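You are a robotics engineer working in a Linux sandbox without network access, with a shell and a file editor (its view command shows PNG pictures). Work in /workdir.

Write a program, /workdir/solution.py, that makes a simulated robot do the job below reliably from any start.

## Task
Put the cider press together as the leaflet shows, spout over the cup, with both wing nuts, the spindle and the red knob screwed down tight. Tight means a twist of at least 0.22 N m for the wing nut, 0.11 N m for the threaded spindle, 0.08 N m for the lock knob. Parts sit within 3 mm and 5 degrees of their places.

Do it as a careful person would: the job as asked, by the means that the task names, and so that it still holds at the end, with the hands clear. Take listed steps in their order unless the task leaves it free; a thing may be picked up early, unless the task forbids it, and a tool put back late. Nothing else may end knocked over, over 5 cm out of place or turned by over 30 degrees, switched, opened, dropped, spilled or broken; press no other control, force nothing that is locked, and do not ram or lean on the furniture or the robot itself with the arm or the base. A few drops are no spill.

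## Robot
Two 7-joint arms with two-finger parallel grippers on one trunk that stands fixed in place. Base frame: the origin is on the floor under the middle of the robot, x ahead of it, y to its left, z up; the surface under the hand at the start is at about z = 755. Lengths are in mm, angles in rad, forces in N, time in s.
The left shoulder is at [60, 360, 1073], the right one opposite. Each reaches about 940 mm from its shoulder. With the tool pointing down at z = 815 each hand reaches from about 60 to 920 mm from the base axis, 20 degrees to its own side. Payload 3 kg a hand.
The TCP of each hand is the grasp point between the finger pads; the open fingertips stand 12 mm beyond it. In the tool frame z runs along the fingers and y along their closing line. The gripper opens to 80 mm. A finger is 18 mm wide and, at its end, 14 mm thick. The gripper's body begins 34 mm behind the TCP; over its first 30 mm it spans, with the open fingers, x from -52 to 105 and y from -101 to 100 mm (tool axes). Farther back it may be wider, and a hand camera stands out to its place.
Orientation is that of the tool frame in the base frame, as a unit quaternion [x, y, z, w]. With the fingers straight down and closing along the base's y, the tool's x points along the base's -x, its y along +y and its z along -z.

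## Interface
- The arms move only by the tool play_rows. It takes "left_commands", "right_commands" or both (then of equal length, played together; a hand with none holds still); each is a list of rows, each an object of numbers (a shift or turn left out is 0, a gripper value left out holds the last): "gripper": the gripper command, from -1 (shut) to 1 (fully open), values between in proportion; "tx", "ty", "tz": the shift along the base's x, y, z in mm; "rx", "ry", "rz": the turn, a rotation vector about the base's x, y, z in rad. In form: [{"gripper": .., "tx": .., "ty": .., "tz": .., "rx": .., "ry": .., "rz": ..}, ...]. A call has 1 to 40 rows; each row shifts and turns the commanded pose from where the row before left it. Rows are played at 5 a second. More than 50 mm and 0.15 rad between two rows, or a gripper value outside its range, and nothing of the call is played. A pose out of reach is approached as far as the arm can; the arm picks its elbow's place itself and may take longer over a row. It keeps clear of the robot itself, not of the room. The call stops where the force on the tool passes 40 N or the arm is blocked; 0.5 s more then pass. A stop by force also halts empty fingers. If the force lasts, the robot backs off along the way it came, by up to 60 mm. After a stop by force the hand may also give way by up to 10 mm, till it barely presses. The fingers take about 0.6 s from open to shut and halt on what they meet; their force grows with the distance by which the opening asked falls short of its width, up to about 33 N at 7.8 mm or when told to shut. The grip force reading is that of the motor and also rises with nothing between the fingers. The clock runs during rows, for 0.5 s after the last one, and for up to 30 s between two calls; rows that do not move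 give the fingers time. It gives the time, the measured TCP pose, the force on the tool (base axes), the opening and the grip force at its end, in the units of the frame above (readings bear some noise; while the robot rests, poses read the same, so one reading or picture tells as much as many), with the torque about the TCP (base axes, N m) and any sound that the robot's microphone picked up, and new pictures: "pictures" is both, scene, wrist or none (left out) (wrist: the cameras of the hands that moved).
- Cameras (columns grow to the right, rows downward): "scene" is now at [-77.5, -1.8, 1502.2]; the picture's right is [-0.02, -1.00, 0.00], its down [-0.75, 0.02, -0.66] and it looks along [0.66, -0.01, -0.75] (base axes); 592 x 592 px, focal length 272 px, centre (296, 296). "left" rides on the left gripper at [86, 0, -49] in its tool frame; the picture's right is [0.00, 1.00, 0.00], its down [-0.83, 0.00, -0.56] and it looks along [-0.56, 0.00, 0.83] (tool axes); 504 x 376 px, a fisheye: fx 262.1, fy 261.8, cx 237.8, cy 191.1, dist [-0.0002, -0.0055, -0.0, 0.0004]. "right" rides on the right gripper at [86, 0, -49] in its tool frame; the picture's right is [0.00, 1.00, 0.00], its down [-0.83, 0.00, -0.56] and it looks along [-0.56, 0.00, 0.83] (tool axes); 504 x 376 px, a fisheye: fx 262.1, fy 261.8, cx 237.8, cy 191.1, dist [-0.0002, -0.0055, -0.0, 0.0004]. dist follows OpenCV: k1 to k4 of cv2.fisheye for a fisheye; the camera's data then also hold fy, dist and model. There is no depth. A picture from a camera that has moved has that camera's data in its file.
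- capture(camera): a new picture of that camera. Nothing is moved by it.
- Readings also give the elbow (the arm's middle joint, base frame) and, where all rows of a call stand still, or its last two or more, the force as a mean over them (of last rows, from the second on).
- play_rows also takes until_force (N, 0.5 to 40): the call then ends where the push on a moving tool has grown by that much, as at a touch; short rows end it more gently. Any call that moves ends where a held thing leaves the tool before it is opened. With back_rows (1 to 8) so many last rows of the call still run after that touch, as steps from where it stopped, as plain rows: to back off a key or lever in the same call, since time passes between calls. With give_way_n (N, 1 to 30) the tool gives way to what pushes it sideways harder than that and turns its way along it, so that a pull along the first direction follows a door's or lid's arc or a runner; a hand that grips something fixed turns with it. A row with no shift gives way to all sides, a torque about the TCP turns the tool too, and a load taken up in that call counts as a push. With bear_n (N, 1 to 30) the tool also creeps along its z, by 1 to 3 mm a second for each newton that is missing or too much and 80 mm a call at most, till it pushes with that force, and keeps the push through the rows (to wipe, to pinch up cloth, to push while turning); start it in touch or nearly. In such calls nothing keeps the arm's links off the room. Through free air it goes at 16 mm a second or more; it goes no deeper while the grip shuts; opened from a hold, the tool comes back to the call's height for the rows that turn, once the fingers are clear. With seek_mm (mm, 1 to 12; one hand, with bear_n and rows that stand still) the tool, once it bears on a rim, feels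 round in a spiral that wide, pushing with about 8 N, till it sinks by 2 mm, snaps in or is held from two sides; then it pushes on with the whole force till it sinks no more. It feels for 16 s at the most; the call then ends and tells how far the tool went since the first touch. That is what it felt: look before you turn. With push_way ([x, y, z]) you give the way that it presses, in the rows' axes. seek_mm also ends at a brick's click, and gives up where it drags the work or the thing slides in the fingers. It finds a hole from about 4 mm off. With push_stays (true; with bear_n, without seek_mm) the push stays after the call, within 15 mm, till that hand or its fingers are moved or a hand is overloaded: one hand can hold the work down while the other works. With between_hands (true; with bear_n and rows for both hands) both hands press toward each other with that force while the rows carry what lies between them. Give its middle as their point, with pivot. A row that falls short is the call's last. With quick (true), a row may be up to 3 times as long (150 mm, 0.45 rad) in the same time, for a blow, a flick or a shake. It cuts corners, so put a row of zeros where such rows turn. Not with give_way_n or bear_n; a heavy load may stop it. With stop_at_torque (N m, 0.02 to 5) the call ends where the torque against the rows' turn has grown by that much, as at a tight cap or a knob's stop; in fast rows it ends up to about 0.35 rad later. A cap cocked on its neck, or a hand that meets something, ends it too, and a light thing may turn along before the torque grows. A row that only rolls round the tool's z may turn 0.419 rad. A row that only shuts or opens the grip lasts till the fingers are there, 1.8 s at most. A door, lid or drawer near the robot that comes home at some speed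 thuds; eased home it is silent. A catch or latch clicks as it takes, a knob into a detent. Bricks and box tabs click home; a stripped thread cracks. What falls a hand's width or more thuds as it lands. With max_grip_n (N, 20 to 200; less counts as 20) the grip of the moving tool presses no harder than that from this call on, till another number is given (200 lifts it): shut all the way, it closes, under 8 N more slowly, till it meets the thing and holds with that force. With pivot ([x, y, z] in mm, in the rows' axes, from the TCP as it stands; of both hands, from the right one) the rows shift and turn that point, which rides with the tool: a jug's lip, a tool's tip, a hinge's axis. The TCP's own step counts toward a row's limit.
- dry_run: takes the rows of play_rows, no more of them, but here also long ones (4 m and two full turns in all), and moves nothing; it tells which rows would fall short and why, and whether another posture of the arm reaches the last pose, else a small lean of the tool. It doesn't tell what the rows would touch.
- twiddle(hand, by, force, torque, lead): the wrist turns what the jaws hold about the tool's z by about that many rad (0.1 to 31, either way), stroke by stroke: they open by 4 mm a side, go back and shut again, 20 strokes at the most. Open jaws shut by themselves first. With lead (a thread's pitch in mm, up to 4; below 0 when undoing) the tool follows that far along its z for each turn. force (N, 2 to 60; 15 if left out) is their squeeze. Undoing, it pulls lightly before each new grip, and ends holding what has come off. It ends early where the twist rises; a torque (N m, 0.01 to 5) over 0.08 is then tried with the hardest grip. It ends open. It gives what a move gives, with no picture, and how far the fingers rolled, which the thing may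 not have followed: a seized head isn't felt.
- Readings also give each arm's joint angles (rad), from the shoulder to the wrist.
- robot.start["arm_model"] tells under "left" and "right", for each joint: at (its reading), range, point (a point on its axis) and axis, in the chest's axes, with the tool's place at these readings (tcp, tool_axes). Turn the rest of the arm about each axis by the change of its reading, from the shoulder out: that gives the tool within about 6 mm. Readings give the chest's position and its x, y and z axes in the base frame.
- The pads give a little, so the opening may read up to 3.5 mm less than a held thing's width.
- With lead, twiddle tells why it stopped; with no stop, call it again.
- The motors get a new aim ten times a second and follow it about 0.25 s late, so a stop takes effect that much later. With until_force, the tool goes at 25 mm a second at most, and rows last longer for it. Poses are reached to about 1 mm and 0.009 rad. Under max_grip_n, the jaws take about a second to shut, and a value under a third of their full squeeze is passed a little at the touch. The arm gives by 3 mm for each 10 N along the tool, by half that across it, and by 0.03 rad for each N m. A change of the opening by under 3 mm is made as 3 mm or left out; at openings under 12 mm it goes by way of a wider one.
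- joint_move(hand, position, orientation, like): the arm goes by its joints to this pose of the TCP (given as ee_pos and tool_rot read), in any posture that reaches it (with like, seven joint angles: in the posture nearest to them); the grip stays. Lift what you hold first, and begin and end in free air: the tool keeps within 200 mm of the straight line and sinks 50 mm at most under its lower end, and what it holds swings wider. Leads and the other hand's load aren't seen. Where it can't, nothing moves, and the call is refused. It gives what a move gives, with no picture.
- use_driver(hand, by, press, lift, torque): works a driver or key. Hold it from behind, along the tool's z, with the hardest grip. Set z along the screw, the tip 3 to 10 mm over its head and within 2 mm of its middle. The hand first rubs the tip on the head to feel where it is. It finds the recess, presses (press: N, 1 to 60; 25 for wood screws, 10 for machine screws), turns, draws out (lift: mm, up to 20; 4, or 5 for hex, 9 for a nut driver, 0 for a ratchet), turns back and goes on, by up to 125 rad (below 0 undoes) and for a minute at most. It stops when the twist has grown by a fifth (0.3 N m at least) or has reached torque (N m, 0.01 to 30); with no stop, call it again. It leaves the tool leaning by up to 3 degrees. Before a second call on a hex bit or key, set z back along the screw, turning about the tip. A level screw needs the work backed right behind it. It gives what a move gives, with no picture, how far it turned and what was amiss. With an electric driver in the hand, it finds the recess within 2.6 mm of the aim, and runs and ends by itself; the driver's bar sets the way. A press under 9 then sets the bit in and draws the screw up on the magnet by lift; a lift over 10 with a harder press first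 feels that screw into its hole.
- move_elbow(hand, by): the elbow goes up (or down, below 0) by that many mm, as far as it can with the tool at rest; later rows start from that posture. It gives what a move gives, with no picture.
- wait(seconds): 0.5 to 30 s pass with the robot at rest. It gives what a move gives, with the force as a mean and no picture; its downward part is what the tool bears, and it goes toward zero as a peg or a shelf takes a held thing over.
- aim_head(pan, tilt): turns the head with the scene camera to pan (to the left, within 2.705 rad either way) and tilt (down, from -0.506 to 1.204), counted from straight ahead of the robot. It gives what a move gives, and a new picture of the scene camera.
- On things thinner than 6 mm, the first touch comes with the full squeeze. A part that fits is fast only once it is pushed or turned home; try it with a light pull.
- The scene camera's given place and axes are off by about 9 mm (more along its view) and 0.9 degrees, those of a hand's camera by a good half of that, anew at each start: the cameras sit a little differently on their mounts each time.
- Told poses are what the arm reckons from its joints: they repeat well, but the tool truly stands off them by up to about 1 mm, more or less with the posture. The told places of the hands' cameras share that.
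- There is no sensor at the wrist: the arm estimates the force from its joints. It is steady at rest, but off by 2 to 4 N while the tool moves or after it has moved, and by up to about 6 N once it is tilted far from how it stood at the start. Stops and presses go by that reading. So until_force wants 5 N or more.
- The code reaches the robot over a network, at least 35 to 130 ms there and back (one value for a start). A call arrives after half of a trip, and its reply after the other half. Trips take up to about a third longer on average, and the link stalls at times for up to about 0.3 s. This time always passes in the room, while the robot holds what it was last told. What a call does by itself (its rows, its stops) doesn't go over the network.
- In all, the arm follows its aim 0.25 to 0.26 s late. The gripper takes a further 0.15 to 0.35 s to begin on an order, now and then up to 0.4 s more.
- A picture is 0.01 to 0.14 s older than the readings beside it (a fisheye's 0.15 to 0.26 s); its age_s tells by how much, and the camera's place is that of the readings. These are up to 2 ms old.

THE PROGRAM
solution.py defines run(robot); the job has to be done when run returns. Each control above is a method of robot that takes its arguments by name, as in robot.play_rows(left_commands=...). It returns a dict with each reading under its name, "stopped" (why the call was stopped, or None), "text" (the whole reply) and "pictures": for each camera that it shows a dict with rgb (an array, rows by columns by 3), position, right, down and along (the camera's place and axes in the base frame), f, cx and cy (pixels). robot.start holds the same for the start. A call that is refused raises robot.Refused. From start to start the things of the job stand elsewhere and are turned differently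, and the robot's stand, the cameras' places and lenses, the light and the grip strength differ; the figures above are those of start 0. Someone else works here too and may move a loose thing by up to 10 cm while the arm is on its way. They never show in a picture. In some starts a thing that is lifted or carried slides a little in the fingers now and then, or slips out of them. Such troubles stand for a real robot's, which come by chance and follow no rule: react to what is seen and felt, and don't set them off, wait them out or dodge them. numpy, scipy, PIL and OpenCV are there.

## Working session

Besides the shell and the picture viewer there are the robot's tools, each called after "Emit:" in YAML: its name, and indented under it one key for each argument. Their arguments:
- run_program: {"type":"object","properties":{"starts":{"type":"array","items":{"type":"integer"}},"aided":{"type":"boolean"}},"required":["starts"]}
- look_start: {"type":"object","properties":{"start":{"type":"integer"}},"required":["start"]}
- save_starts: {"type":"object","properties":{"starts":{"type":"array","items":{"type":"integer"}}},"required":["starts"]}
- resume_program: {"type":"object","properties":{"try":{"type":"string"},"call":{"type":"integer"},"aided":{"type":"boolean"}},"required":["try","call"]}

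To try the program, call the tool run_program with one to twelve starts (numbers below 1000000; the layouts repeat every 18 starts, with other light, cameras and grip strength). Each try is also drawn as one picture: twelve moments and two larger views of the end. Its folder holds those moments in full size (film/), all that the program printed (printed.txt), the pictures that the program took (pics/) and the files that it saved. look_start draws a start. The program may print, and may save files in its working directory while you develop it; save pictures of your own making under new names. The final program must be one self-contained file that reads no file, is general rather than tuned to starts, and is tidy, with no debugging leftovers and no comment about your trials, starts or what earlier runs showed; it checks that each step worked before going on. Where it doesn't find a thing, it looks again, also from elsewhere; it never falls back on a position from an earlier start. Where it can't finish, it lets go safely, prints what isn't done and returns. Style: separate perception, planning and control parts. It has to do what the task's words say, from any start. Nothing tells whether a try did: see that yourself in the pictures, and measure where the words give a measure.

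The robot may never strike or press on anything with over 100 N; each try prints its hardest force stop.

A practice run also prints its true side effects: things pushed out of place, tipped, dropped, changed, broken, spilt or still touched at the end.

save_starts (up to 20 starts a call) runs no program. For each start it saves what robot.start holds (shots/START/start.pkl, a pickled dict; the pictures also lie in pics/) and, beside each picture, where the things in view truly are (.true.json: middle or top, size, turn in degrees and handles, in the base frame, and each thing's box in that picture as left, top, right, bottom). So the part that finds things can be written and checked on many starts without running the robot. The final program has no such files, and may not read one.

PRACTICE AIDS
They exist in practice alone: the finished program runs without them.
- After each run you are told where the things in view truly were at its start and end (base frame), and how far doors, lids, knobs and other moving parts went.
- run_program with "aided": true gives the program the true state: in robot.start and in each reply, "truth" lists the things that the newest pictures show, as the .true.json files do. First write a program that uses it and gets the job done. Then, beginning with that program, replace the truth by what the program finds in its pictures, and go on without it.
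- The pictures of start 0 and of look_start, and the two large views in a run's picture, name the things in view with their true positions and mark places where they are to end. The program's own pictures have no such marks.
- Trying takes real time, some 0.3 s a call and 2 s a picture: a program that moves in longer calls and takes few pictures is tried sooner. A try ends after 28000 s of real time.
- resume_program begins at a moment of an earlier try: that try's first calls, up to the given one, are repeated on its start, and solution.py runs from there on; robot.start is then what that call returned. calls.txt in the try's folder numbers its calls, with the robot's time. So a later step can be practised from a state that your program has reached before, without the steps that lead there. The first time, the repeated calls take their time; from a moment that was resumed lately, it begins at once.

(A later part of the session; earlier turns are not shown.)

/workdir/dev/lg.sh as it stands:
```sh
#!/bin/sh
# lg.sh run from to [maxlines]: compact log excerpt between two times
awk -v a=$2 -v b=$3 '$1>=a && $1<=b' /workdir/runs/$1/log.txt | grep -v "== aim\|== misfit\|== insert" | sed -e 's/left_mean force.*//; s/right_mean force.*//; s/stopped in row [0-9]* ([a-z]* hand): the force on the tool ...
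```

Emit:
resume_program:
  try: "026_start11"
  call: 384
  aided: true

```text
start 11: the program ran to its end; ended at 658 s after 48 calls; force stops 0; side effects: press nut is still touched; picture: runs/028_start11/film.png
truly, at the start (base frame, mm): enamel juice cup middle [530.0, 145.0, 787.0], turned -90.0 degrees; cup strainer middle [456.0, 232.0, 768.0], turned 171.0 degrees; spouted pan middle [662.0, 190.0, 786.0], turned -90.0 degrees; slatted cage middle [699.0, 358.0, 804.0], turned 153.0 degrees; pressing disc middle [473.0, 368.0, 785.0], turned 31.0 degrees; cross beam middle [720.0, -290.0, 790.0], turned -90.0 degrees; hand wheel middle [620.0, -335.0, 785.0], turned -90.0 degrees; wing nut middle [453.0, -199.0, 763.0], turned -133.0 degrees; wing nut middle [438.0, -262.0, 763.0], turned 154.0 degrees; threaded spindle middle [580.0, -187.0, 778.0], turned 101.0 degrees; lock knob middle [484.0, -143.0, 782.0], turned -1.0 degrees; press frame middle [618.0, -20.0, 877.0], turned -90.0 degrees; cider making board middle [615.0, -20.0, 793.0], turned -90.0 degrees
truly, at the end (base frame, mm): enamel juice cup middle [562.0, -21.0, 799.0], turned -82.0 degrees; cup strainer middle [561.0, -21.0, 815.0], turned 133.0 degrees; spouted pan middle [636.0, -23.0, 842.0], turned -92.0 degrees; slatted cage middle [648.0, -24.0, 877.0], turned 58.0 degrees; pressing disc middle [647.0, -24.0, 911.0], turned -68.0 degrees; cross beam middle [650.0, -24.0, 972.0], turned -92.0 degrees; hand wheel middle [620.0, -335.0, 785.0], turned -90.0 degrees; wing nut middle [386.0, -513.0, 1125.0], turned -149.0 degrees; wing nut middle [647.0, -123.0, 989.0], turned 118.0 degrees; threaded spindle middle [580.0, -187.0, 778.0], turned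 101.0 degrees; lock knob middle [484.0, -143.0, 782.0], turned -1.0 degrees
state /runs/026_start11/state_0384.pkl 3.7
Setback: there is nowhere to put the nut 2 down.
Setback: there is nowhere to put the nut 2 down.
Setback: there is nowhere to put the nut 2 down.
Setback: there is nowhere to put the nut 2 down.
Setback: there is nowhere to put the nut 2 down.
Setback: there is nowhere to put the nut 2 down.
Setback: there is nowhere to put the nut 2 down.
Setback: there is nowhere to put the nut 2 down.
Setback: there is nowhere to put the nut 2 down.
Setback: there is nowhere to put the nut 2 down.
Setback: there is nowhere to put the nut 2 down.
Setback: there is nowhere to put the nut 2 down.
Setback: there is nowhere to put the nut 2 down.
Setback: there is nowhere to put the nut 2 down.
Setback: there is nowhere to put the nut 2 down.
Setback: there is nowhere to put the nut 2 down.
Setback: there is nowhere to put the nut 2 down.
Setback: there is nowhere to put the nut 2 down.
Setback: there is nowhere to put the nut 2 down.
Setback: there is nowhere to put the nut 2 down.
Setback: there is nowhere to put the nut 2 down.
Setback: there is nowhere to put the nut 2 down.
Setback: there is nowhere to put the nut 2 down.
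Setback: there is nowhere to put the nut 2 down.
Setback: there is nowhere to put the nut 2 down.
Not done: nut 2, spindle, wheel, knob.
sim 658 real 132 cpu 9
```

```bash
cd /workdir && f(){ sh dev/lg.sh $1 $2 $3 200 170 | grep -v "join\|track spindle" | sed -e 's/play r //; s/ Tz[-0-9.]*//; s/ c[-0-9.]* e/ e/' | head -$4; }; f 027_start13 45 260 48; echo; f 027_start16 45 200 30; echo; f 028_start11 595 660 18
```

```text
 79.8 [11] find nut 2 p[8, 9] [776.1 -131.4 775.7] y91.8 t90.0 e0.64 s1.0 err[0.1 -1.4 0.7] tilt90
 79.8 [12] track beam p[8, 9] [819.9 -241.3 789.1] y-0.0 t0.2 e0.62 s0.8 err[-0.1 -1.3 -0.9] tilt0
 79.8 GRASP nut 2 None
 79.8 == drag nut 2 (call 35)
 91.0 #36 -> [796.2 -165.8 913.6] F[1. 2.6 0.3] o80.0 
 93.4 [14] track nut 2 p[10] [776.2 -131.6 775.8] y91.7 t90.0 e0.63 s1.0 err[0.2 -1.6 0.8] tilt90
 94.4 #40 [-11.2 -5.8 -37.9] -> [741.5 -159.5 839.4] F[1.1 1.3 1.4] o80.0
 95.5 [15] track nut 2 p[11] [776.2 -131.7 775.8] y92.2 t90.0 e0.59 s1.0 err[0.2 -1.7 0.8] tilt90
 97.2 #43 [-7.4 -3.7 -25.7] R [0.1 -0.2 0.6] until_force -> [734.4 -162.6 814.] F[0.4 -0.7 0.7] o80.0
 98.3 #44 [0. 0. -9.] until_force -> [734. -162.8 810.9] F[1.7 -0.4 1.2] o80.0 TOUCH
 99.1 #45 [0. 0. -1.5] -> [734.3 -162.6 810.1] F[1.7 -0.1 2.6] o79.8
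 102.0 #46 [14.2 -53.1 0.] -> [748.4 -216.6 809.2] F[1.3 1.2 2.1] o80.0
 102.8 #47 [0. 0. 7.] -> [748.5 -216.2 816.6] F[1.3 0.1 0.8] o80.0
 104.0 #48 [18.7 9.1 66.8] -> [767.3 -206.5 882.7] F[0.1 0.3 0.1] o80.0
 104.0 == fetch nut 2 (call 48)
 115.2 [16] find nut 2 p[12, 13] [782.7 -155.2 775.7] y87.1 t90.0 e0.60 s1.0 err[0.7 -1.2 0.7] tilt90
 115.2 [17] track beam p[12, 13] [819.8 -241.4 789.3] y-0.0 t0.3 e0.65 s0.9 err[-0.2 -1.4 -0.7] tilt0
 115.2 [19] find spindle p[12, 13] [706.5 -107.1 779.3] y52.1 t83.0 e0.31 s0.9 err[-2.5 -1.1 1.3] tilt83
 115.2 GRASP nut 2 None
 115.2 GRASP nut 2 None
 115.2 == drag nut 2 (call 56)
 129.5 #57 -> [777.6 -205.4 868.4] F[0.7 1.5 0.3] o80.0 
 133.2 [20] track nut 2 p[14] [782.4 -155.2 775.7] y87.2 t89.9 e0.60 s1.0 err[0.4 -1.2 0.7] tilt90
 134.3 #62 [-14. 13.6 -35.3] -> [741.7 -189. 831.7] F[0. 1.4 0.1] o80.0
 135.3 [21] track nut 2 p[15] [782.8 -154.9 775.7] y87.2 t89.9 e0.57 s1.0 err[0.8 -0.9 0.7] tilt90
 137.1 #65 [-9.8 10.3 -23.1] until_force -> [731.8 -178.6 808.5] F[1.3 1. 2.3] o80.0
 138.2 #66 [0. 0. -9.] until_force -> [732.4 -178.7 804.9] F[1.4 0.7 1.8] o79.8 TOUCH
 138.9 #67 [0. 0. -1.5] -> [732.6 -178.6 804.4] F[-0.1 0.4 5.] o79.7
 141.7 #68 [-14.2 -53.1 0.] -> [717.4 -231.3 803.] F[1.6 1.3 0.2] o80.0
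 142.5 #69 [0. 0. 7.] -> [717.4 -231.3 810.3] F[1.4 1. -0.4] o80.0
 143.6 #70 [23.9 -24.2 61.2] -> [741.3 -256. 871.6] F[1.3 0.4 -1.1] o80.0
 143.6 == fetch nut 2 (call 70)
 151.4 [22] find nut 2 p[16, 17] [767. -168. 778.1] y121.0 t0.0 e0.51 s0.9 err[0. -1. 0.1] tilt0
 161.7 [23] find nut 2 p[18, 19] [766.7 -167.8 778.1] y120.6 t0.0 e0.52 s0.6 err[-0.3 -0.8 0.1] tilt0
 161.7 [24] track beam p[18, 19] [820. -241.2 788.8] y0.0 t0.2 e0.69 s0.9 err[-0. -1.2 -1.2] tilt0
 161.7 GRASP nut 2 None
 161.7 GRASP nut 2 None
 161.7 GRASP nut 2 None
 161.7 == drag nut 2 (call 83)
 181.1 #84 -> [779.6 -188. 870.3] F[1.4 2. 1.3] o80.0 
 186.6 [26] track nut 2 p[20] [766.1 -168.6 778.1] y120.0 t0.0 e0.50 s0.9 err[-0.9 -1.6 0.1] tilt0
 187.6 #89 [-6.8 15. -36.4] R [-0. 0.1 -0.7] -> [746.4 -136.8 849.6] F[-0.1 1.6 1.1] o80.0
 188.7 [27] track nut 2 p[21] [766.3 -168.3 778.1] y119.9 t0.1 e0.53 s0.9 err[-0.7 -1.3 0.1] tilt0
 190.4 #92 [-4.2 12.1 -23.8] until_force -> [742.5 -124.8 825.6] F[0.8 0.4 -0.2] o80.0
 191.4 #93 [0. 0. -9.] until_force -> [742.6 -124.8 816.9] F[0.8 1.2 1.1] o79.8
 191.4 SETBACK the finger missed the nut 2
 191.4 == recover (call 93)
 192.1 #94 -> [742.5 -124.8 816.9] F[1.1 1.6 0.6] o79.8 

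 66.6 #27 play l -> [536.9 71.7 1115.6] F[1.8 0.1 -0.4] o80.1 
 69.7 [11] track frame p[8] [716.9 -19.8 877.8] y0.2 t0.1 e0.58 s0.4 err[-1.1 0.2 0.8] tilt0
 70.8 #31 play l [14.6 -0.2 -37.4] -> [649.7 -21. 809.8] F[-0.1 0.9 -0.1] o80.1
 71.9 [12] track frame p[9] [715.6 -19.9 878.] y0.5 t0.5 e0.45 s0.3 err[-2.4 0.1 1.] tilt0
 73.9 #34 play l [9.5 0.1 -30.6] until_force -> [658.9 -21.3 781.5] F[-3. 2.3 3.1] o79.9
 75.5 #35 play l -> [658.8 -20.4 782.] F[-2.9 3.5 5.4] o66.0 
 76.9 #36 play l [-17.9 -8.8 0.] -> [648.4 -23.9 782.2] F[16. 7.4 1.] o66.0
 79.0 #37 play l -> [648.3 -24. 782.2] F[0.2 1.3 -2.2] o79.0 
 80.1 #38 play l [-24.9 -0.7 65.4] -> [615.7 -29.1 843.8] F[-0.1 0.7 -1.8] o79.0
 81.2 [13] press frame p[10] [708.1 -21.9 877.7] y1.2 t0.0 e0.64 s0.5 err[-0.9 0.1 0.7] tilt0
 81.2 == fetch nut 2 (call 40)
 95.8 [14] find nut 2 p[11, 12] [754.8 -175. 775.1] y93.8 t90.0 e0.56 s1.1 err[1.8 -0. 0.1] tilt90
 95.8 [15] track beam p[11, 12] [821.3 -290.5 789.6] y0.0 t0.6 e0.65 s0.9 err[1.3 -0.5 -0.4] tilt0
 95.8 [16] track nut 1 p[11, 12] [679.5 -208.4 775.] y147.9 t90.3 e0.70 s1.1 err[0.5 -0.4 -0.] tilt90
 95.8 GRASP nut 2 None
 95.8 GRASP nut 2 None
 95.8 == drag nut 2 (call 49)
 95.8 SETBACK the nut 2 cannot be grasped as it lies
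 95.8 == recover (call 49)
 108.3 #50 -> [774.4 -210.5 913.2] F[0.2 -0.5 0.4] o80.1 
 108.3 == fetch nut 2 (call 50)
 120.1 [17] find nut 2 p[13, 14] [754.9 -175.2 775.1] y94.4 t90.0 e0.56 s1.1 err[1.9 -0.2 0.1] tilt90
 120.1 [18] track beam p[13, 14] [821.2 -290.6 789.7] y0.0 t1.0 e0.66 s0.9 err[1.2 -0.6 -0.3] tilt0
 120.1 [19] track nut 1 p[13, 14] [679. -208.5 774.4] y148.1 t90.6 e0.69 s1.1 err[0. -0.5 -0.6] tilt90
 120.1 GRASP nut 2 None
 120.1 GRASP nut 2 None
 120.1 == drag nut 2 (call 60)
 120.1 SETBACK the nut 2 cannot be grasped as it lies
 120.1 == recover (call 60)
 132.3 #61 -> [774.2 -210. 913.3] F[-0.6 -1.2 -1.1] o80.1 

 600.3 == draw_frame (call 387)
 600.3 == screw nut 1 (call 387)
 602.2 #388 -> [645.1 -144.2 1097.9] F[0.2 -0.9 0.] o50.3 
 606.3 [0] press frame p[0] [615.3 -23.9 877.6] y-1.9 t0.0 e0.51 s0.4 err[-2.7 -1.9 0.6] tilt0
 607.4 #392 [-0.2 0.2 -0.5] -> [647.8 -121.7 1018.8] F[-0.2 -0.5 -2.] o50.3
 608.4 [1] press frame p[1] [615.4 -23.6 877.6] y-2.0 t0.0 e0.50 s0.4 err[-2.6 -1.6 0.6] tilt0
 609.4 #395 [-0.1 -0.7 0.6] -> [647.4 -123.7 1019.7] F[-0.3 -0.8 -1.3] o50.3
 610.5 #396 R [0. 0. -46.7] -> [647.5 -123.3 1019.5] F[-0.6 -0.3 -1.2] o50.3
 611.3 #397 R [0. 0. 18.8] -> [647.4 -123. 1019.8] F[-0.9 -0.3 -2.] o50.3
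 612.8 #398 [0. 0. -24.] until_force -> [647.7 -122.7 995.] F[1. -0.5 -1.] o50.3
 612.8 == wind right nut 1 (call 398)
 614.6 #399 -> [647.7 -122.8 995.1] F[-0.4 -1.5 0.1] o16.3 
 615.4 #400 [0. 0. -0.1] R [0. 0. -19.] stop_at_torque -> [647.6 -122.7 995.1] F[0.5 -1.7 0.1] o15.5
 616.5 #401 -> [647.6 -122.7 995.1] F[-0.6 -2.4 0.1] o50.3 
 618.7 #402 R [0. 0. 179.4] -> [647.5 -123.4 995.2] F[-0.2 -2.3 -0.7] o50.3
 620.2 #403 -> [647.6 -123.1 995.] F[-1.1 -1.9 0.6] o15.5 
 621.4 #404 [0. 0. -0.6] R [0. 0. -173.9] stop_at_torque -> [647.4 -122.5 995.] F[-1.3 0.4 -0.8] o15.2 stopped in row 3 (right hand): the torque grew by the
 622.1 #405 R [0. 0. -4.] -> [647.4 -122.6 995.] F[-1.6 -1.8 0.5] o15.5
```

```bash
cd /workdir && wc -l src/*.py && ls dev runs | head -100
```

```text
   189 src/a_geometry.py
   196 src/b_models.py
    58 src/c0_colour.py
   233 src/c1_fit.py
    42 src/c2_board.py
   313 src/c3_search.py
   264 src/d1_arm.py
   351 src/d2_grasp.py
   153 src/e1_hand.py
   221 src/e2_bench.py
   239 src/e3_fitter.py
    52 src/f_job.py
  2311 total
dev:
autotune.py
ba.py
base.py
build.sh
d7.py
e1.py
e2.py
e3.py
exp.py
lg.sh
lib.py
log.py
mont.py
ov.sh
p1.py
p2.py
p3.py
p4.py
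p5.py
p6.py
p7.py
par.sh
resume.py
s1.py
t1.py
t10.py
t11.py
t12.py
t13.py
t14.py
t15.py
t16.py
t17.py
t2.py
t3.py
t4.py
t5.py
t6.py
t7.py
t8.py
t9.py
tune.py
v.py
x1.py
x2.py
x3.py
x4.py
x5.py
x6.py
x7.py
x8.py

runs:
002_start1
003_start0
005_start5
006_start11
007_start11
008_start11
009_start11
010_start11
011_start11
012_start11
013_start11
014_start11
015_start11
016_start11
017_start11
018_start11
019_start11
020_start11
021_start11
022_start0
022_start10
022_start14
023_start1
023_start12
023_start13
023_start15
023_start16
023_start17
023_start2
023_start4
023_start5
023_start6
023_start7
023_start8
024_start11
024_start15
024_start5
025_start11
026_start11
027_start13
027_start16
028_start11
```

```bash
cd /workdir && cat src/a_geometry.py src/b_models.py
```

```text
"""Puts the cider press together in the leaflet's order.

The file has five parts: geometry, models of the parts, perception, planning and control,
followed by the job itself. Lengths are in mm, angles in rad, poses are 4 x 4 matrices.
"""
import itertools
from contextlib import suppress
from dataclasses import dataclass, field, replace

import cv2
import numpy as np
from scipy.sparse.csgraph import dijkstra
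from scipy.spatial import ConvexHull, cKDTree
from scipy.spatial.transform import Rotation

# ======================================================================================
# Geometry
# ======================================================================================

X, Y, Z = np.eye(3)
DEG = np.pi / 180
inverse = np.linalg.inv


def pose_of(rotation=None, position=(0, 0, 0)):
    pose = np.eye(4)
    if rotation is not None:
        pose[:3, :3] = rotation
    pose[:3, 3] = position
    return pose


def shift(x=0.0, y=0.0, z=0.0):
    return pose_of(None, (x, y, z))


def turn(axis, angle=1.0):
    return pose_of(cv2.Rodrigues(np.asarray(axis, float) * angle)[0])


def carry(pose, points):
    return np.asarray(points, float) @ pose[:3, :3].T + pose[:3, 3]


def moved(pose, by):
    return shift(*by) @ pose


def unit(v):
    return v / np.maximum(np.linalg.norm(v, axis=-1, keepdims=True), 1e-9)


def norm(v):
    return np.linalg.norm(v, axis=-1)


def rotation_between(a, b):
    """Rotation vector, in base axes, that takes pose a to pose b."""
    return Rotation.from_matrix(b[:3, :3] @ a[:3, :3].T).as_rotvec()


def angle_between(a, b):
    return float(np.arccos(np.clip(unit(a) @ unit(b), -1, 1)))


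def yaw_of(pose):
    return float(np.arctan2(pose[1, 0], pose[0, 0]))


def tilt_of(pose):
    return angle_between(pose[:3, 2], Z)


def wrapped(angle, period=2 * np.pi):
    return (angle + period / 2) % period - period / 2


def aligning(a, b):
    """The shortest turn that takes direction a to direction b."""
    axis = np.cross(a, b)
    return turn(unit(axis if norm(axis) > 1e-9 else np.cross(a, (0.6, 0.8, 0))), angle_between(a, b))


def righted(pose, about=(0, 0, 0)):
    """The pose turned upright about a point of its own."""
    upright = aligning(pose[:3, 2], Z) @ pose
    return moved(upright, carry(pose, about) - carry(upright, about))


def tool_pose(position, along, closing):
    """Tool pose with its fingers pointing along one direction and closing along another."""
    z = unit(np.asarray(along, float))
    y = unit(closing - z * (z @ closing))
    return pose_of(np.c_[np.cross(y, z), y, z], position)


def heading(angle):
    return np.array([np.cos(angle), np.sin(angle), 0.0])


@dataclass
class Mesh:
    vertices: np.ndarray
    faces: np.ndarray
    material: str

    def at(self, pose):
        return Mesh(carry(pose, self.vertices), self.faces, self.material)


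def loft(rings, material):
    """Closed surface through rings of points, which run anticlockwise about their sequence."""
    count, size = len(rings), len(rings[0])
    i, j = np.mgrid[:count - 1, :size].reshape(2, -1)
    a, b = i * size + j, i * size + (j + 1) % size
    faces = np.r_[np.c_[a, b, b + size], np.c_[a, b + size, a + size]]
    vertices, index = np.unique(np.round(np.concatenate(rings), 4) + 0.0, axis=0, return_inverse=True)
    faces = index.ravel()[faces]
    return Mesh(vertices, faces[(faces != np.roll(faces, 1, axis=1)).all(1)], material)


def lathe(profile, material, sides=24):
    """Solid of revolution about z; the (radius, z) profile runs outward, up and back in."""
    a = np.arange(sides) * 2 * np.pi / sides
    grow = 2 / (1 + np.cos(np.pi / sides))
    return loft([np.c_[r * grow * np.cos(a), r * grow * np.sin(a), np.full(sides, z)]
                 for r, z in profile], material)


def rod(radius, low, high, material, sides=24):
    return lathe([(0, low), (radius, low), (radius, high), (0, high)], material, sides)


def tube(inner, outer, low, high, material, sides=24):
    return lathe([(inner, low), (outer, low), (outer, high), (inner, high), (inner, low)], material, sides)


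def prism(outline, low, high, material):
    """An anticlockwise, star-shaped outline drawn out along z."""
    outline = np.asarray(outline, float)
    middle = np.tile(outline.mean(0), (len(outline), 1))
    return loft([np.c_[ring, np.full(len(ring), z)] for ring, z in
                 ((middle, low), (outline, low), (outline, high), (middle, high))], material)


def box(x0, x1, y0, y1, z0, z1, material):
    return prism([(x0, y0), (x1, y0), (x1, y1), (x0, y1)], z0, z1, material)


class Shape:
    """A union of meshes, with its edges and a cloud of points on its surface."""

    def __init__(self, *meshes, spacing=4.0):
        self.meshes = meshes
        starts = np.cumsum([0] + [len(m.vertices) for m in meshes])
        self.vertices = np.concatenate([m.vertices for m in meshes])
        self.faces = np.concatenate([m.faces + s for m, s in zip(meshes, starts)])
        self.materials = np.concatenate([[m.material] * len(m.faces) for m in meshes])
        self.corners = self.vertices[self.faces]
        cross = np.cross(self.corners[:, 1] - self.corners[:, 0], self.corners[:, 2] - self.corners[:, 0])
        self.normals = unit(cross)
        self.middle = (self.vertices.min(0) + self.vertices.max(0)) / 2
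        self.radius = norm(self.vertices - self.middle).max()
        self.area = norm(cross).sum() / 2
        self.hull = self.vertices[ConvexHull(self.vertices).vertices]
        self._find_edges()
        self._scatter_points(norm(cross) / 2, spacing)
        self.palette, self.point_colours = np.unique(self.materials[self.point_faces], return_inverse=True)
        owners = np.searchsorted(starts, self.faces[self.point_faces, 0], side="right") - 1
        self.pieces = [(m.material, np.r_[m.vertices, self.points[owners == k][::3]]) for k, m in enumerate(meshes)]

    def _find_edges(self):
        pairs = np.sort(np.stack([self.faces, np.roll(self.faces, 1, axis=1)], -1).reshape(-1, 2), axis=1)
        order = np.lexsort(pairs.T)
        twin = np.flatnonzero((pairs[order[1:]] == pairs[order[:-1]]).all(1))
        sides = np.c_[order[twin] // 3, order[twin + 1] // 3]
        bend = (self.normals[sides[:, 0]] * self.normals[sides[:, 1]]).sum(1)
        keep = bend < 0.9999
        self.edges = self.vertices[pairs[order[twin]][keep]]
        self.edge_faces = sides[keep]
        self.creases = bend[keep] < np.cos(48 * DEG)

    def _scatter_points(self, areas, spacing):
        random = np.random.default_rng(0)
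        faces = random.choice(len(areas), int(6 * areas.sum() / spacing ** 2), p=areas / areas.sum())
        points = np.einsum("nk,nkd->nd", random.dirichlet(np.ones(3), len(faces)), self.corners[faces])
        first = np.unique(np.floor(points / spacing), axis=0, return_index=True)[1]
        self.points, self.point_faces = points[first], faces[first]
        self.cloud = np.r_[self.points, self.hull]


# ======================================================================================
# Models: the parts (origin on the axis at the underside, z up) and the hand
# ======================================================================================

def ring_of(mesh, count):
    return [mesh.at(turn(Z, k * 2 * np.pi / count)) for k in range(count)]


def arc(x, y, radius, first, last, count):
    return [(x + radius * np.cos(a), y + radius * np.sin(a)) for a in np.linspace(first, last, count)]


POST_Y, SHOULDER_Z, STUD_TOP = 100.0, 190.0, 221.0
BEAM_TOP, BUSH_TOP = 22.0, 29.2
PRESS_HEIGHT = 245.0
CUP_X = -90.2
BOARD_HALF, BOARD_THICK = np.array([135.0, 400.0]), 12.0
TABLE_Z = 755.0
FRAME_ON_BOARD = np.array([35.5, 0.0, 0.0])
STAND_AT, STAND_TOP = (20.0, -185.0), 64.0
PLATE = [(52.5, -51), (52.5, 51), (26, 117), (12, 122), (-12, 122), (-26, 117)]

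SHAPES = {
    "board": Shape(box(-135, 135, -400.3, 400.3, -9, -2.2, "board"), spacing=20),
    "stands": Shape(
        *[tube(6.6, 13.8, low, high, "board", 16).at(shift(*STAND_AT)) for low, high in ((0, 10.5), (56, STAND_TOP))],
        box(31, 38.6, -190.7, -179.3, 0, STAND_TOP - 0.1, "board"),
        tube(21.2, 23.5, 0, 20, "board").at(shift(-85, 255)),
        *[rod(2.8, 0, 8, "board", 12).at(shift(x, y)) for x, y in ((-85, -120), (-85, -200), (-95, -290))]),
    "frame": Shape(
        prism(PLATE + [(-x, -y) for x, y in PLATE], 0, 10.9, "paint"),
        prism([(-45, -32.8), (-45, 32.8), (-105, 32.8), (-114.4, 30.5), (-121, 23.7), (-122.9, 14.1), (-122.9, -3),
               (-120, -15.3), (-112.9, -24.9), (-103.3, -31.2), (-92, -32.8)], 0, 10.4, "paint"),
        tube(26.7, 30.1, 5.1, 14.9, "paint").at(shift(CUP_X)),
        lathe([(0, 5), (42.5, 5), (28, 29), (28, 56), (54.2, 56), (54.2, 67.5), (0, 67.5)], "paint", 32),
        box(-20.6, 20.6, -20.6, 20.6, 67, 67.6, "paint"),
        *ring_of(rod(12.7, 5, 19.8, "paint", 16).at(shift(0, POST_Y)), 2),
        *ring_of(lathe([(0, 15), (6.8, 15), (6.8, SHOULDER_Z), (3.7, SHOULDER_Z), (3.7, STUD_TOP), (0, STUD_TOP)],
                       "steel", 16).at(shift(0, POST_Y)), 2)),
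    "cup": Shape(
        lathe([(0, 0), (22.5, 0), (25, 2.5), (25, 39.9), (21.5, 39.9), (21.5, 4.6), (0, 4.6)], "enamel", 32),
        spacing=3),
    "strainer": Shape(
        lathe([(0, 0), (5.8, 1), (13, 6), (20, 18), (27.7, 18), (27.7, 26.1), (20.2, 26.1), (19, 18), (12, 7.5),
               (0, 3)], "steel", 32), spacing=2.5),
    "pan": Shape(
        lathe([(0, 7.3), (59.8, 7.3), (59.8, 25.3), (56.3, 25.3), (56.3, 10.4), (0, 10.4)], "steel", 32),
        box(-20, 20, -20, 20, 0, 7.5, "steel"),
        box(-87.1, -55, -11.2, 11.2, 7.3, 9, "steel"),
        *[box(-87.1, -58, y - 0.6, y + 0.6, 9, 25.3, "steel") for y in (-10.6, 10.6)],
        *ring_of(box(47, 53, -2.8, 2.8, 9.9, 16, "steel").at(turn(Z, 45 * DEG)), 4)),
    "cage": Shape(
        lathe([(0, 0), (44.7, 0), (45.5, 74.8), (38.4, 74.8), (38.4, 51.3), (0, 51.3)], "oak", 32),
        *[tube(44, 45.9, low, low + 8.8, "iron", 32) for low in (9.5, 54.6)]),
    "disc": Shape(
        rod(36.8, 0, 10, "beech", 32),
        lathe([(0, 9), (16.8, 9), (16.8, 10.6), (12.8, 12.3), (12.8, 36), (0, 36)], "iron"), spacing=3),
    "beam": Shape(
        box(-17.9, 17.9, -121.9, 121.9, 0, BEAM_TOP, "beech"),
        tube(6.3, 14.6, 21, BUSH_TOP, "brass"),
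        *ring_of(rod(4.5, 21, BEAM_TOP + 0.1, "iron", 16).at(shift(0, POST_Y)), 2)),
    "nut": Shape(
        tube(4.3, 8, 0, 10.6, "brass", 16),
        *ring_of(prism([(7.4, 2.3), (12.5, 2.3), (20.5, 12.1), (19.9, 18.1), (17.4, 20.8), (12.1, 19.5), (7.4, 10.3)],
                       -1.2, 1.2, "brass").at(turn(X, 90 * DEG)), 2), spacing=1.6),
    "spindle": Shape(
        lathe([(0, 0), (3.5, 0), (5.3, 2.1), (5.3, 60.5), (0, 60.5)], "thread", 16),
        lathe([(0, 60.2), (13, 60.2), (13, 78.2), (4.6, 78.2), (4.6, 90), (3.2, 90), (3.2, 99.5), (0, 99.5)],
              "nickel", 16), spacing=2.2),
    "wheel": Shape(
        lathe(arc(41.9, 5.9, 5.9, -np.pi, np.pi, 11), "iron", 32),
        tube(5.5, 12.8, 0, 11.8, "iron"),
        *ring_of(box(8, 40, -3.2, 3.2, 2.5, 9.3, "iron"), 3), spacing=3),
    "knob": Shape(
        lathe([(0, 0), (8.5, 0), (8.5, 12.4), (11.5, 12.4), (14.9, 14), (14.9, 24.3), (12.8, 27.3), (7, 29.3), (0, 30)],
              "red"), spacing=2),
}

# The turn about z after which a part looks the same again (0: any turn).
PERIODS = {"board": 2 * np.pi, "frame": 2 * np.pi, "pan": 2 * np.pi, "beam": np.pi, "nut": np.pi,
           "wheel": 2 * np.pi / 3}


@dataclass
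class Seat:
    """Where a part belongs on its host."""
    host: str
    place: tuple
    lead_in: float  # how far the part slides in after it has first met the press
    period: float = 0.0  # of the turns about z at which it fits (0: at any)
    pitch: float = 0.0  # of its thread, if it is screwed on
    travel: float = 0.0  # how far the thread then draws it down


# In the leaflet's order.
SEATS = {
    "cup": Seat("frame", (CUP_X, 0, 11.5), 2),
    "strainer": Seat("cup", (0, 0, 22), 18),
    "pan": Seat("frame", (0, 0, 61.8), 7, period=2 * np.pi),
    "cage": Seat("pan", (0, 0, 10.7), 15),
    "disc": Seat("cage", (0, 0, 53.5), 22),
    "beam": Seat("frame", (0, 0, SHOULDER_Z), 31, period=np.pi),
    "nut 1": Seat("frame", (0, -POST_Y, SHOULDER_Z + BEAM_TOP), 1.5, pitch=1.25, travel=7.5),
    "nut 2": Seat("frame", (0, POST_Y, SHOULDER_Z + BEAM_TOP), 1.5, pitch=1.25, travel=7.5),
    "spindle": Seat("beam", (0, 0, -25.5), 45, pitch=1.75, travel=10),
    "wheel": Seat("beam", (0, 0, 53), 21),
    "knob": Seat("beam", (0, 0, 66), 2, pitch=1.0, travel=6),
}


@dataclass
class Grip:
    """A way to hold a part: the pads meet it about `contact`, closing along an axis that `spins` turn about z."""
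    contact: tuple
    closing: np.ndarray
    width: float
    spins: tuple  # in degrees, as are the next two
    give: float  # how far a spin may be altered to make the closing axis level
    most_lean: int  # of the fingers from the part's axis, about the closing axis
    inset: float = 5.0  # of the contact beyond the TCP
    play: float = 15.0  # added to the width for going on and off


ROUND = tuple(range(0, 180, 15))
GRIPS = {
    "frame": Grip((CUP_X, 0, 6), Y, 65.6, (0,), 0, 30, 5, 13),
    "cup": Grip((0, 0, 26), Y, 50, ROUND, 90, 90),
    "strainer": Grip((0, 0, 22.5), Y, 55.4, ROUND, 90, 90, 6),
    "pan": Grip((58, 0, 19), X, 4.5, (0, 20, -20, 70, -70, 90, -90, 110, -110, 118, -118, 153, -153), 0, 20, 6, 18),
    "cage": Grip((42, 0, 63), X, 7.5, tuple(range(0, 360, 15)), 90, 30, 4, 19),
    "disc": Grip((0, 0, 27), Y, 25.6, ROUND, 90, 70),
    "beam": Grip((0, 0, 11), X, 35.8, (0,), 0, 40, 3),
    "nut": Grip((0, 0, 14.5), X, 40.5, (0,), 35, 120, 4, 11),
    "spindle": Grip((0, 0, 69), Y, 26, ROUND, 90, 110, 3),
    "wheel": Grip((17.5, 0, 6), X, 60.6, (0, 120, 240), 0, 20, 7, 10),
    "knob": Grip((0, 0, 19.5), Y, 29.8, ROUND, 90, 110, 4),
}


@dataclass
class Turning:
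    """How the fingers screw a part down from above."""
    height: float  # of the TCP over the part's underside
    width: float
    opening: float  # for turning back
    stroke: float
    twist: float  # by which the torque reading grows when the part is tight, in N m


TURNINGS = {
    "nut": Turning(16, 16, 50, np.pi, 0.55),
    "spindle": Turning(75, 26, 36, 4.6, 0.17),
    "knob": Turning(23, 29.8, 40, 4.6, 0.17),
}


def kind_of(name):
    return name.split()[0]


def shape_of(name):
    return SHAPES[kind_of(name)]


CAMERA_ON_TOOL = pose_of(Rotation.from_rotvec([-0.4677, -0.4679, 1.5199]).as_matrix(), (86, 0, -49))
WIDE_OPEN = 80.0


def hand_boxes(opening):
    """The hand as boxes (low corner, high corner) in the tool frame; the first four are the fingers."""
    y = opening / 2
    return np.array([
        [(-9, y, -7), (9, y + 14, 12)], [(-9, -y - 14, -7), (9, -y, 12)],
        [(-10.5, y + 5, -34), (10.5, y + 25, -7)], [(-10.5, -y - 25, -34), (10.5, -y - 5, -7)],
        [(-22, -102, -50), (22, 102, -34)], [(-32, -102, -130), (32, 102, -50)],
        [(-52, -19, -92), (-30, 19, -48)], [(72, -15, -76), (106, 15, -39)], [(30, -6, -92), (76, 6, -56)],
        [(-46, -46, -200), (46, 46, -90)]], float)


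def finger_shape(opening):
    """What the hand's camera sees of the fingers."""
    side = turn(Z, 90 * DEG) @ turn(X, 90 * DEG)
    finger = [box(-9, 9, 0, 8.9, -5.4, 9.8, "pad"),
              prism([(8.9, -5.4), (14, -5.4), (13.8, 9.2), (8.9, 9.2)], -9.5, 9.5, "hand").at(side),
              prism([(8.9, -5.4), (15.5, -20.1), (24, -20.1), (14, -5.4)], -10, 10, "hand").at(side)]
    return Shape(*[m for mesh in finger for m in ring_of(mesh.at(shift(0, opening / 2)), 2)], spacing=10)


def hand_shape(opening):
    """What hides things from the hand's camera."""
    y = opening / 2
    finger = [box(-9.8, 9.8, y - 0.3, y + 15, -6.3, 11, "hand"), box(-11, 11, y + 7, y + 27, -36, -6, "hand")]
    return Shape(*[m for mesh in finger for m in ring_of(mesh, 2)], box(-24, 24, -103, 103, -100, -32, "hand"),
                 spacing=30)
```

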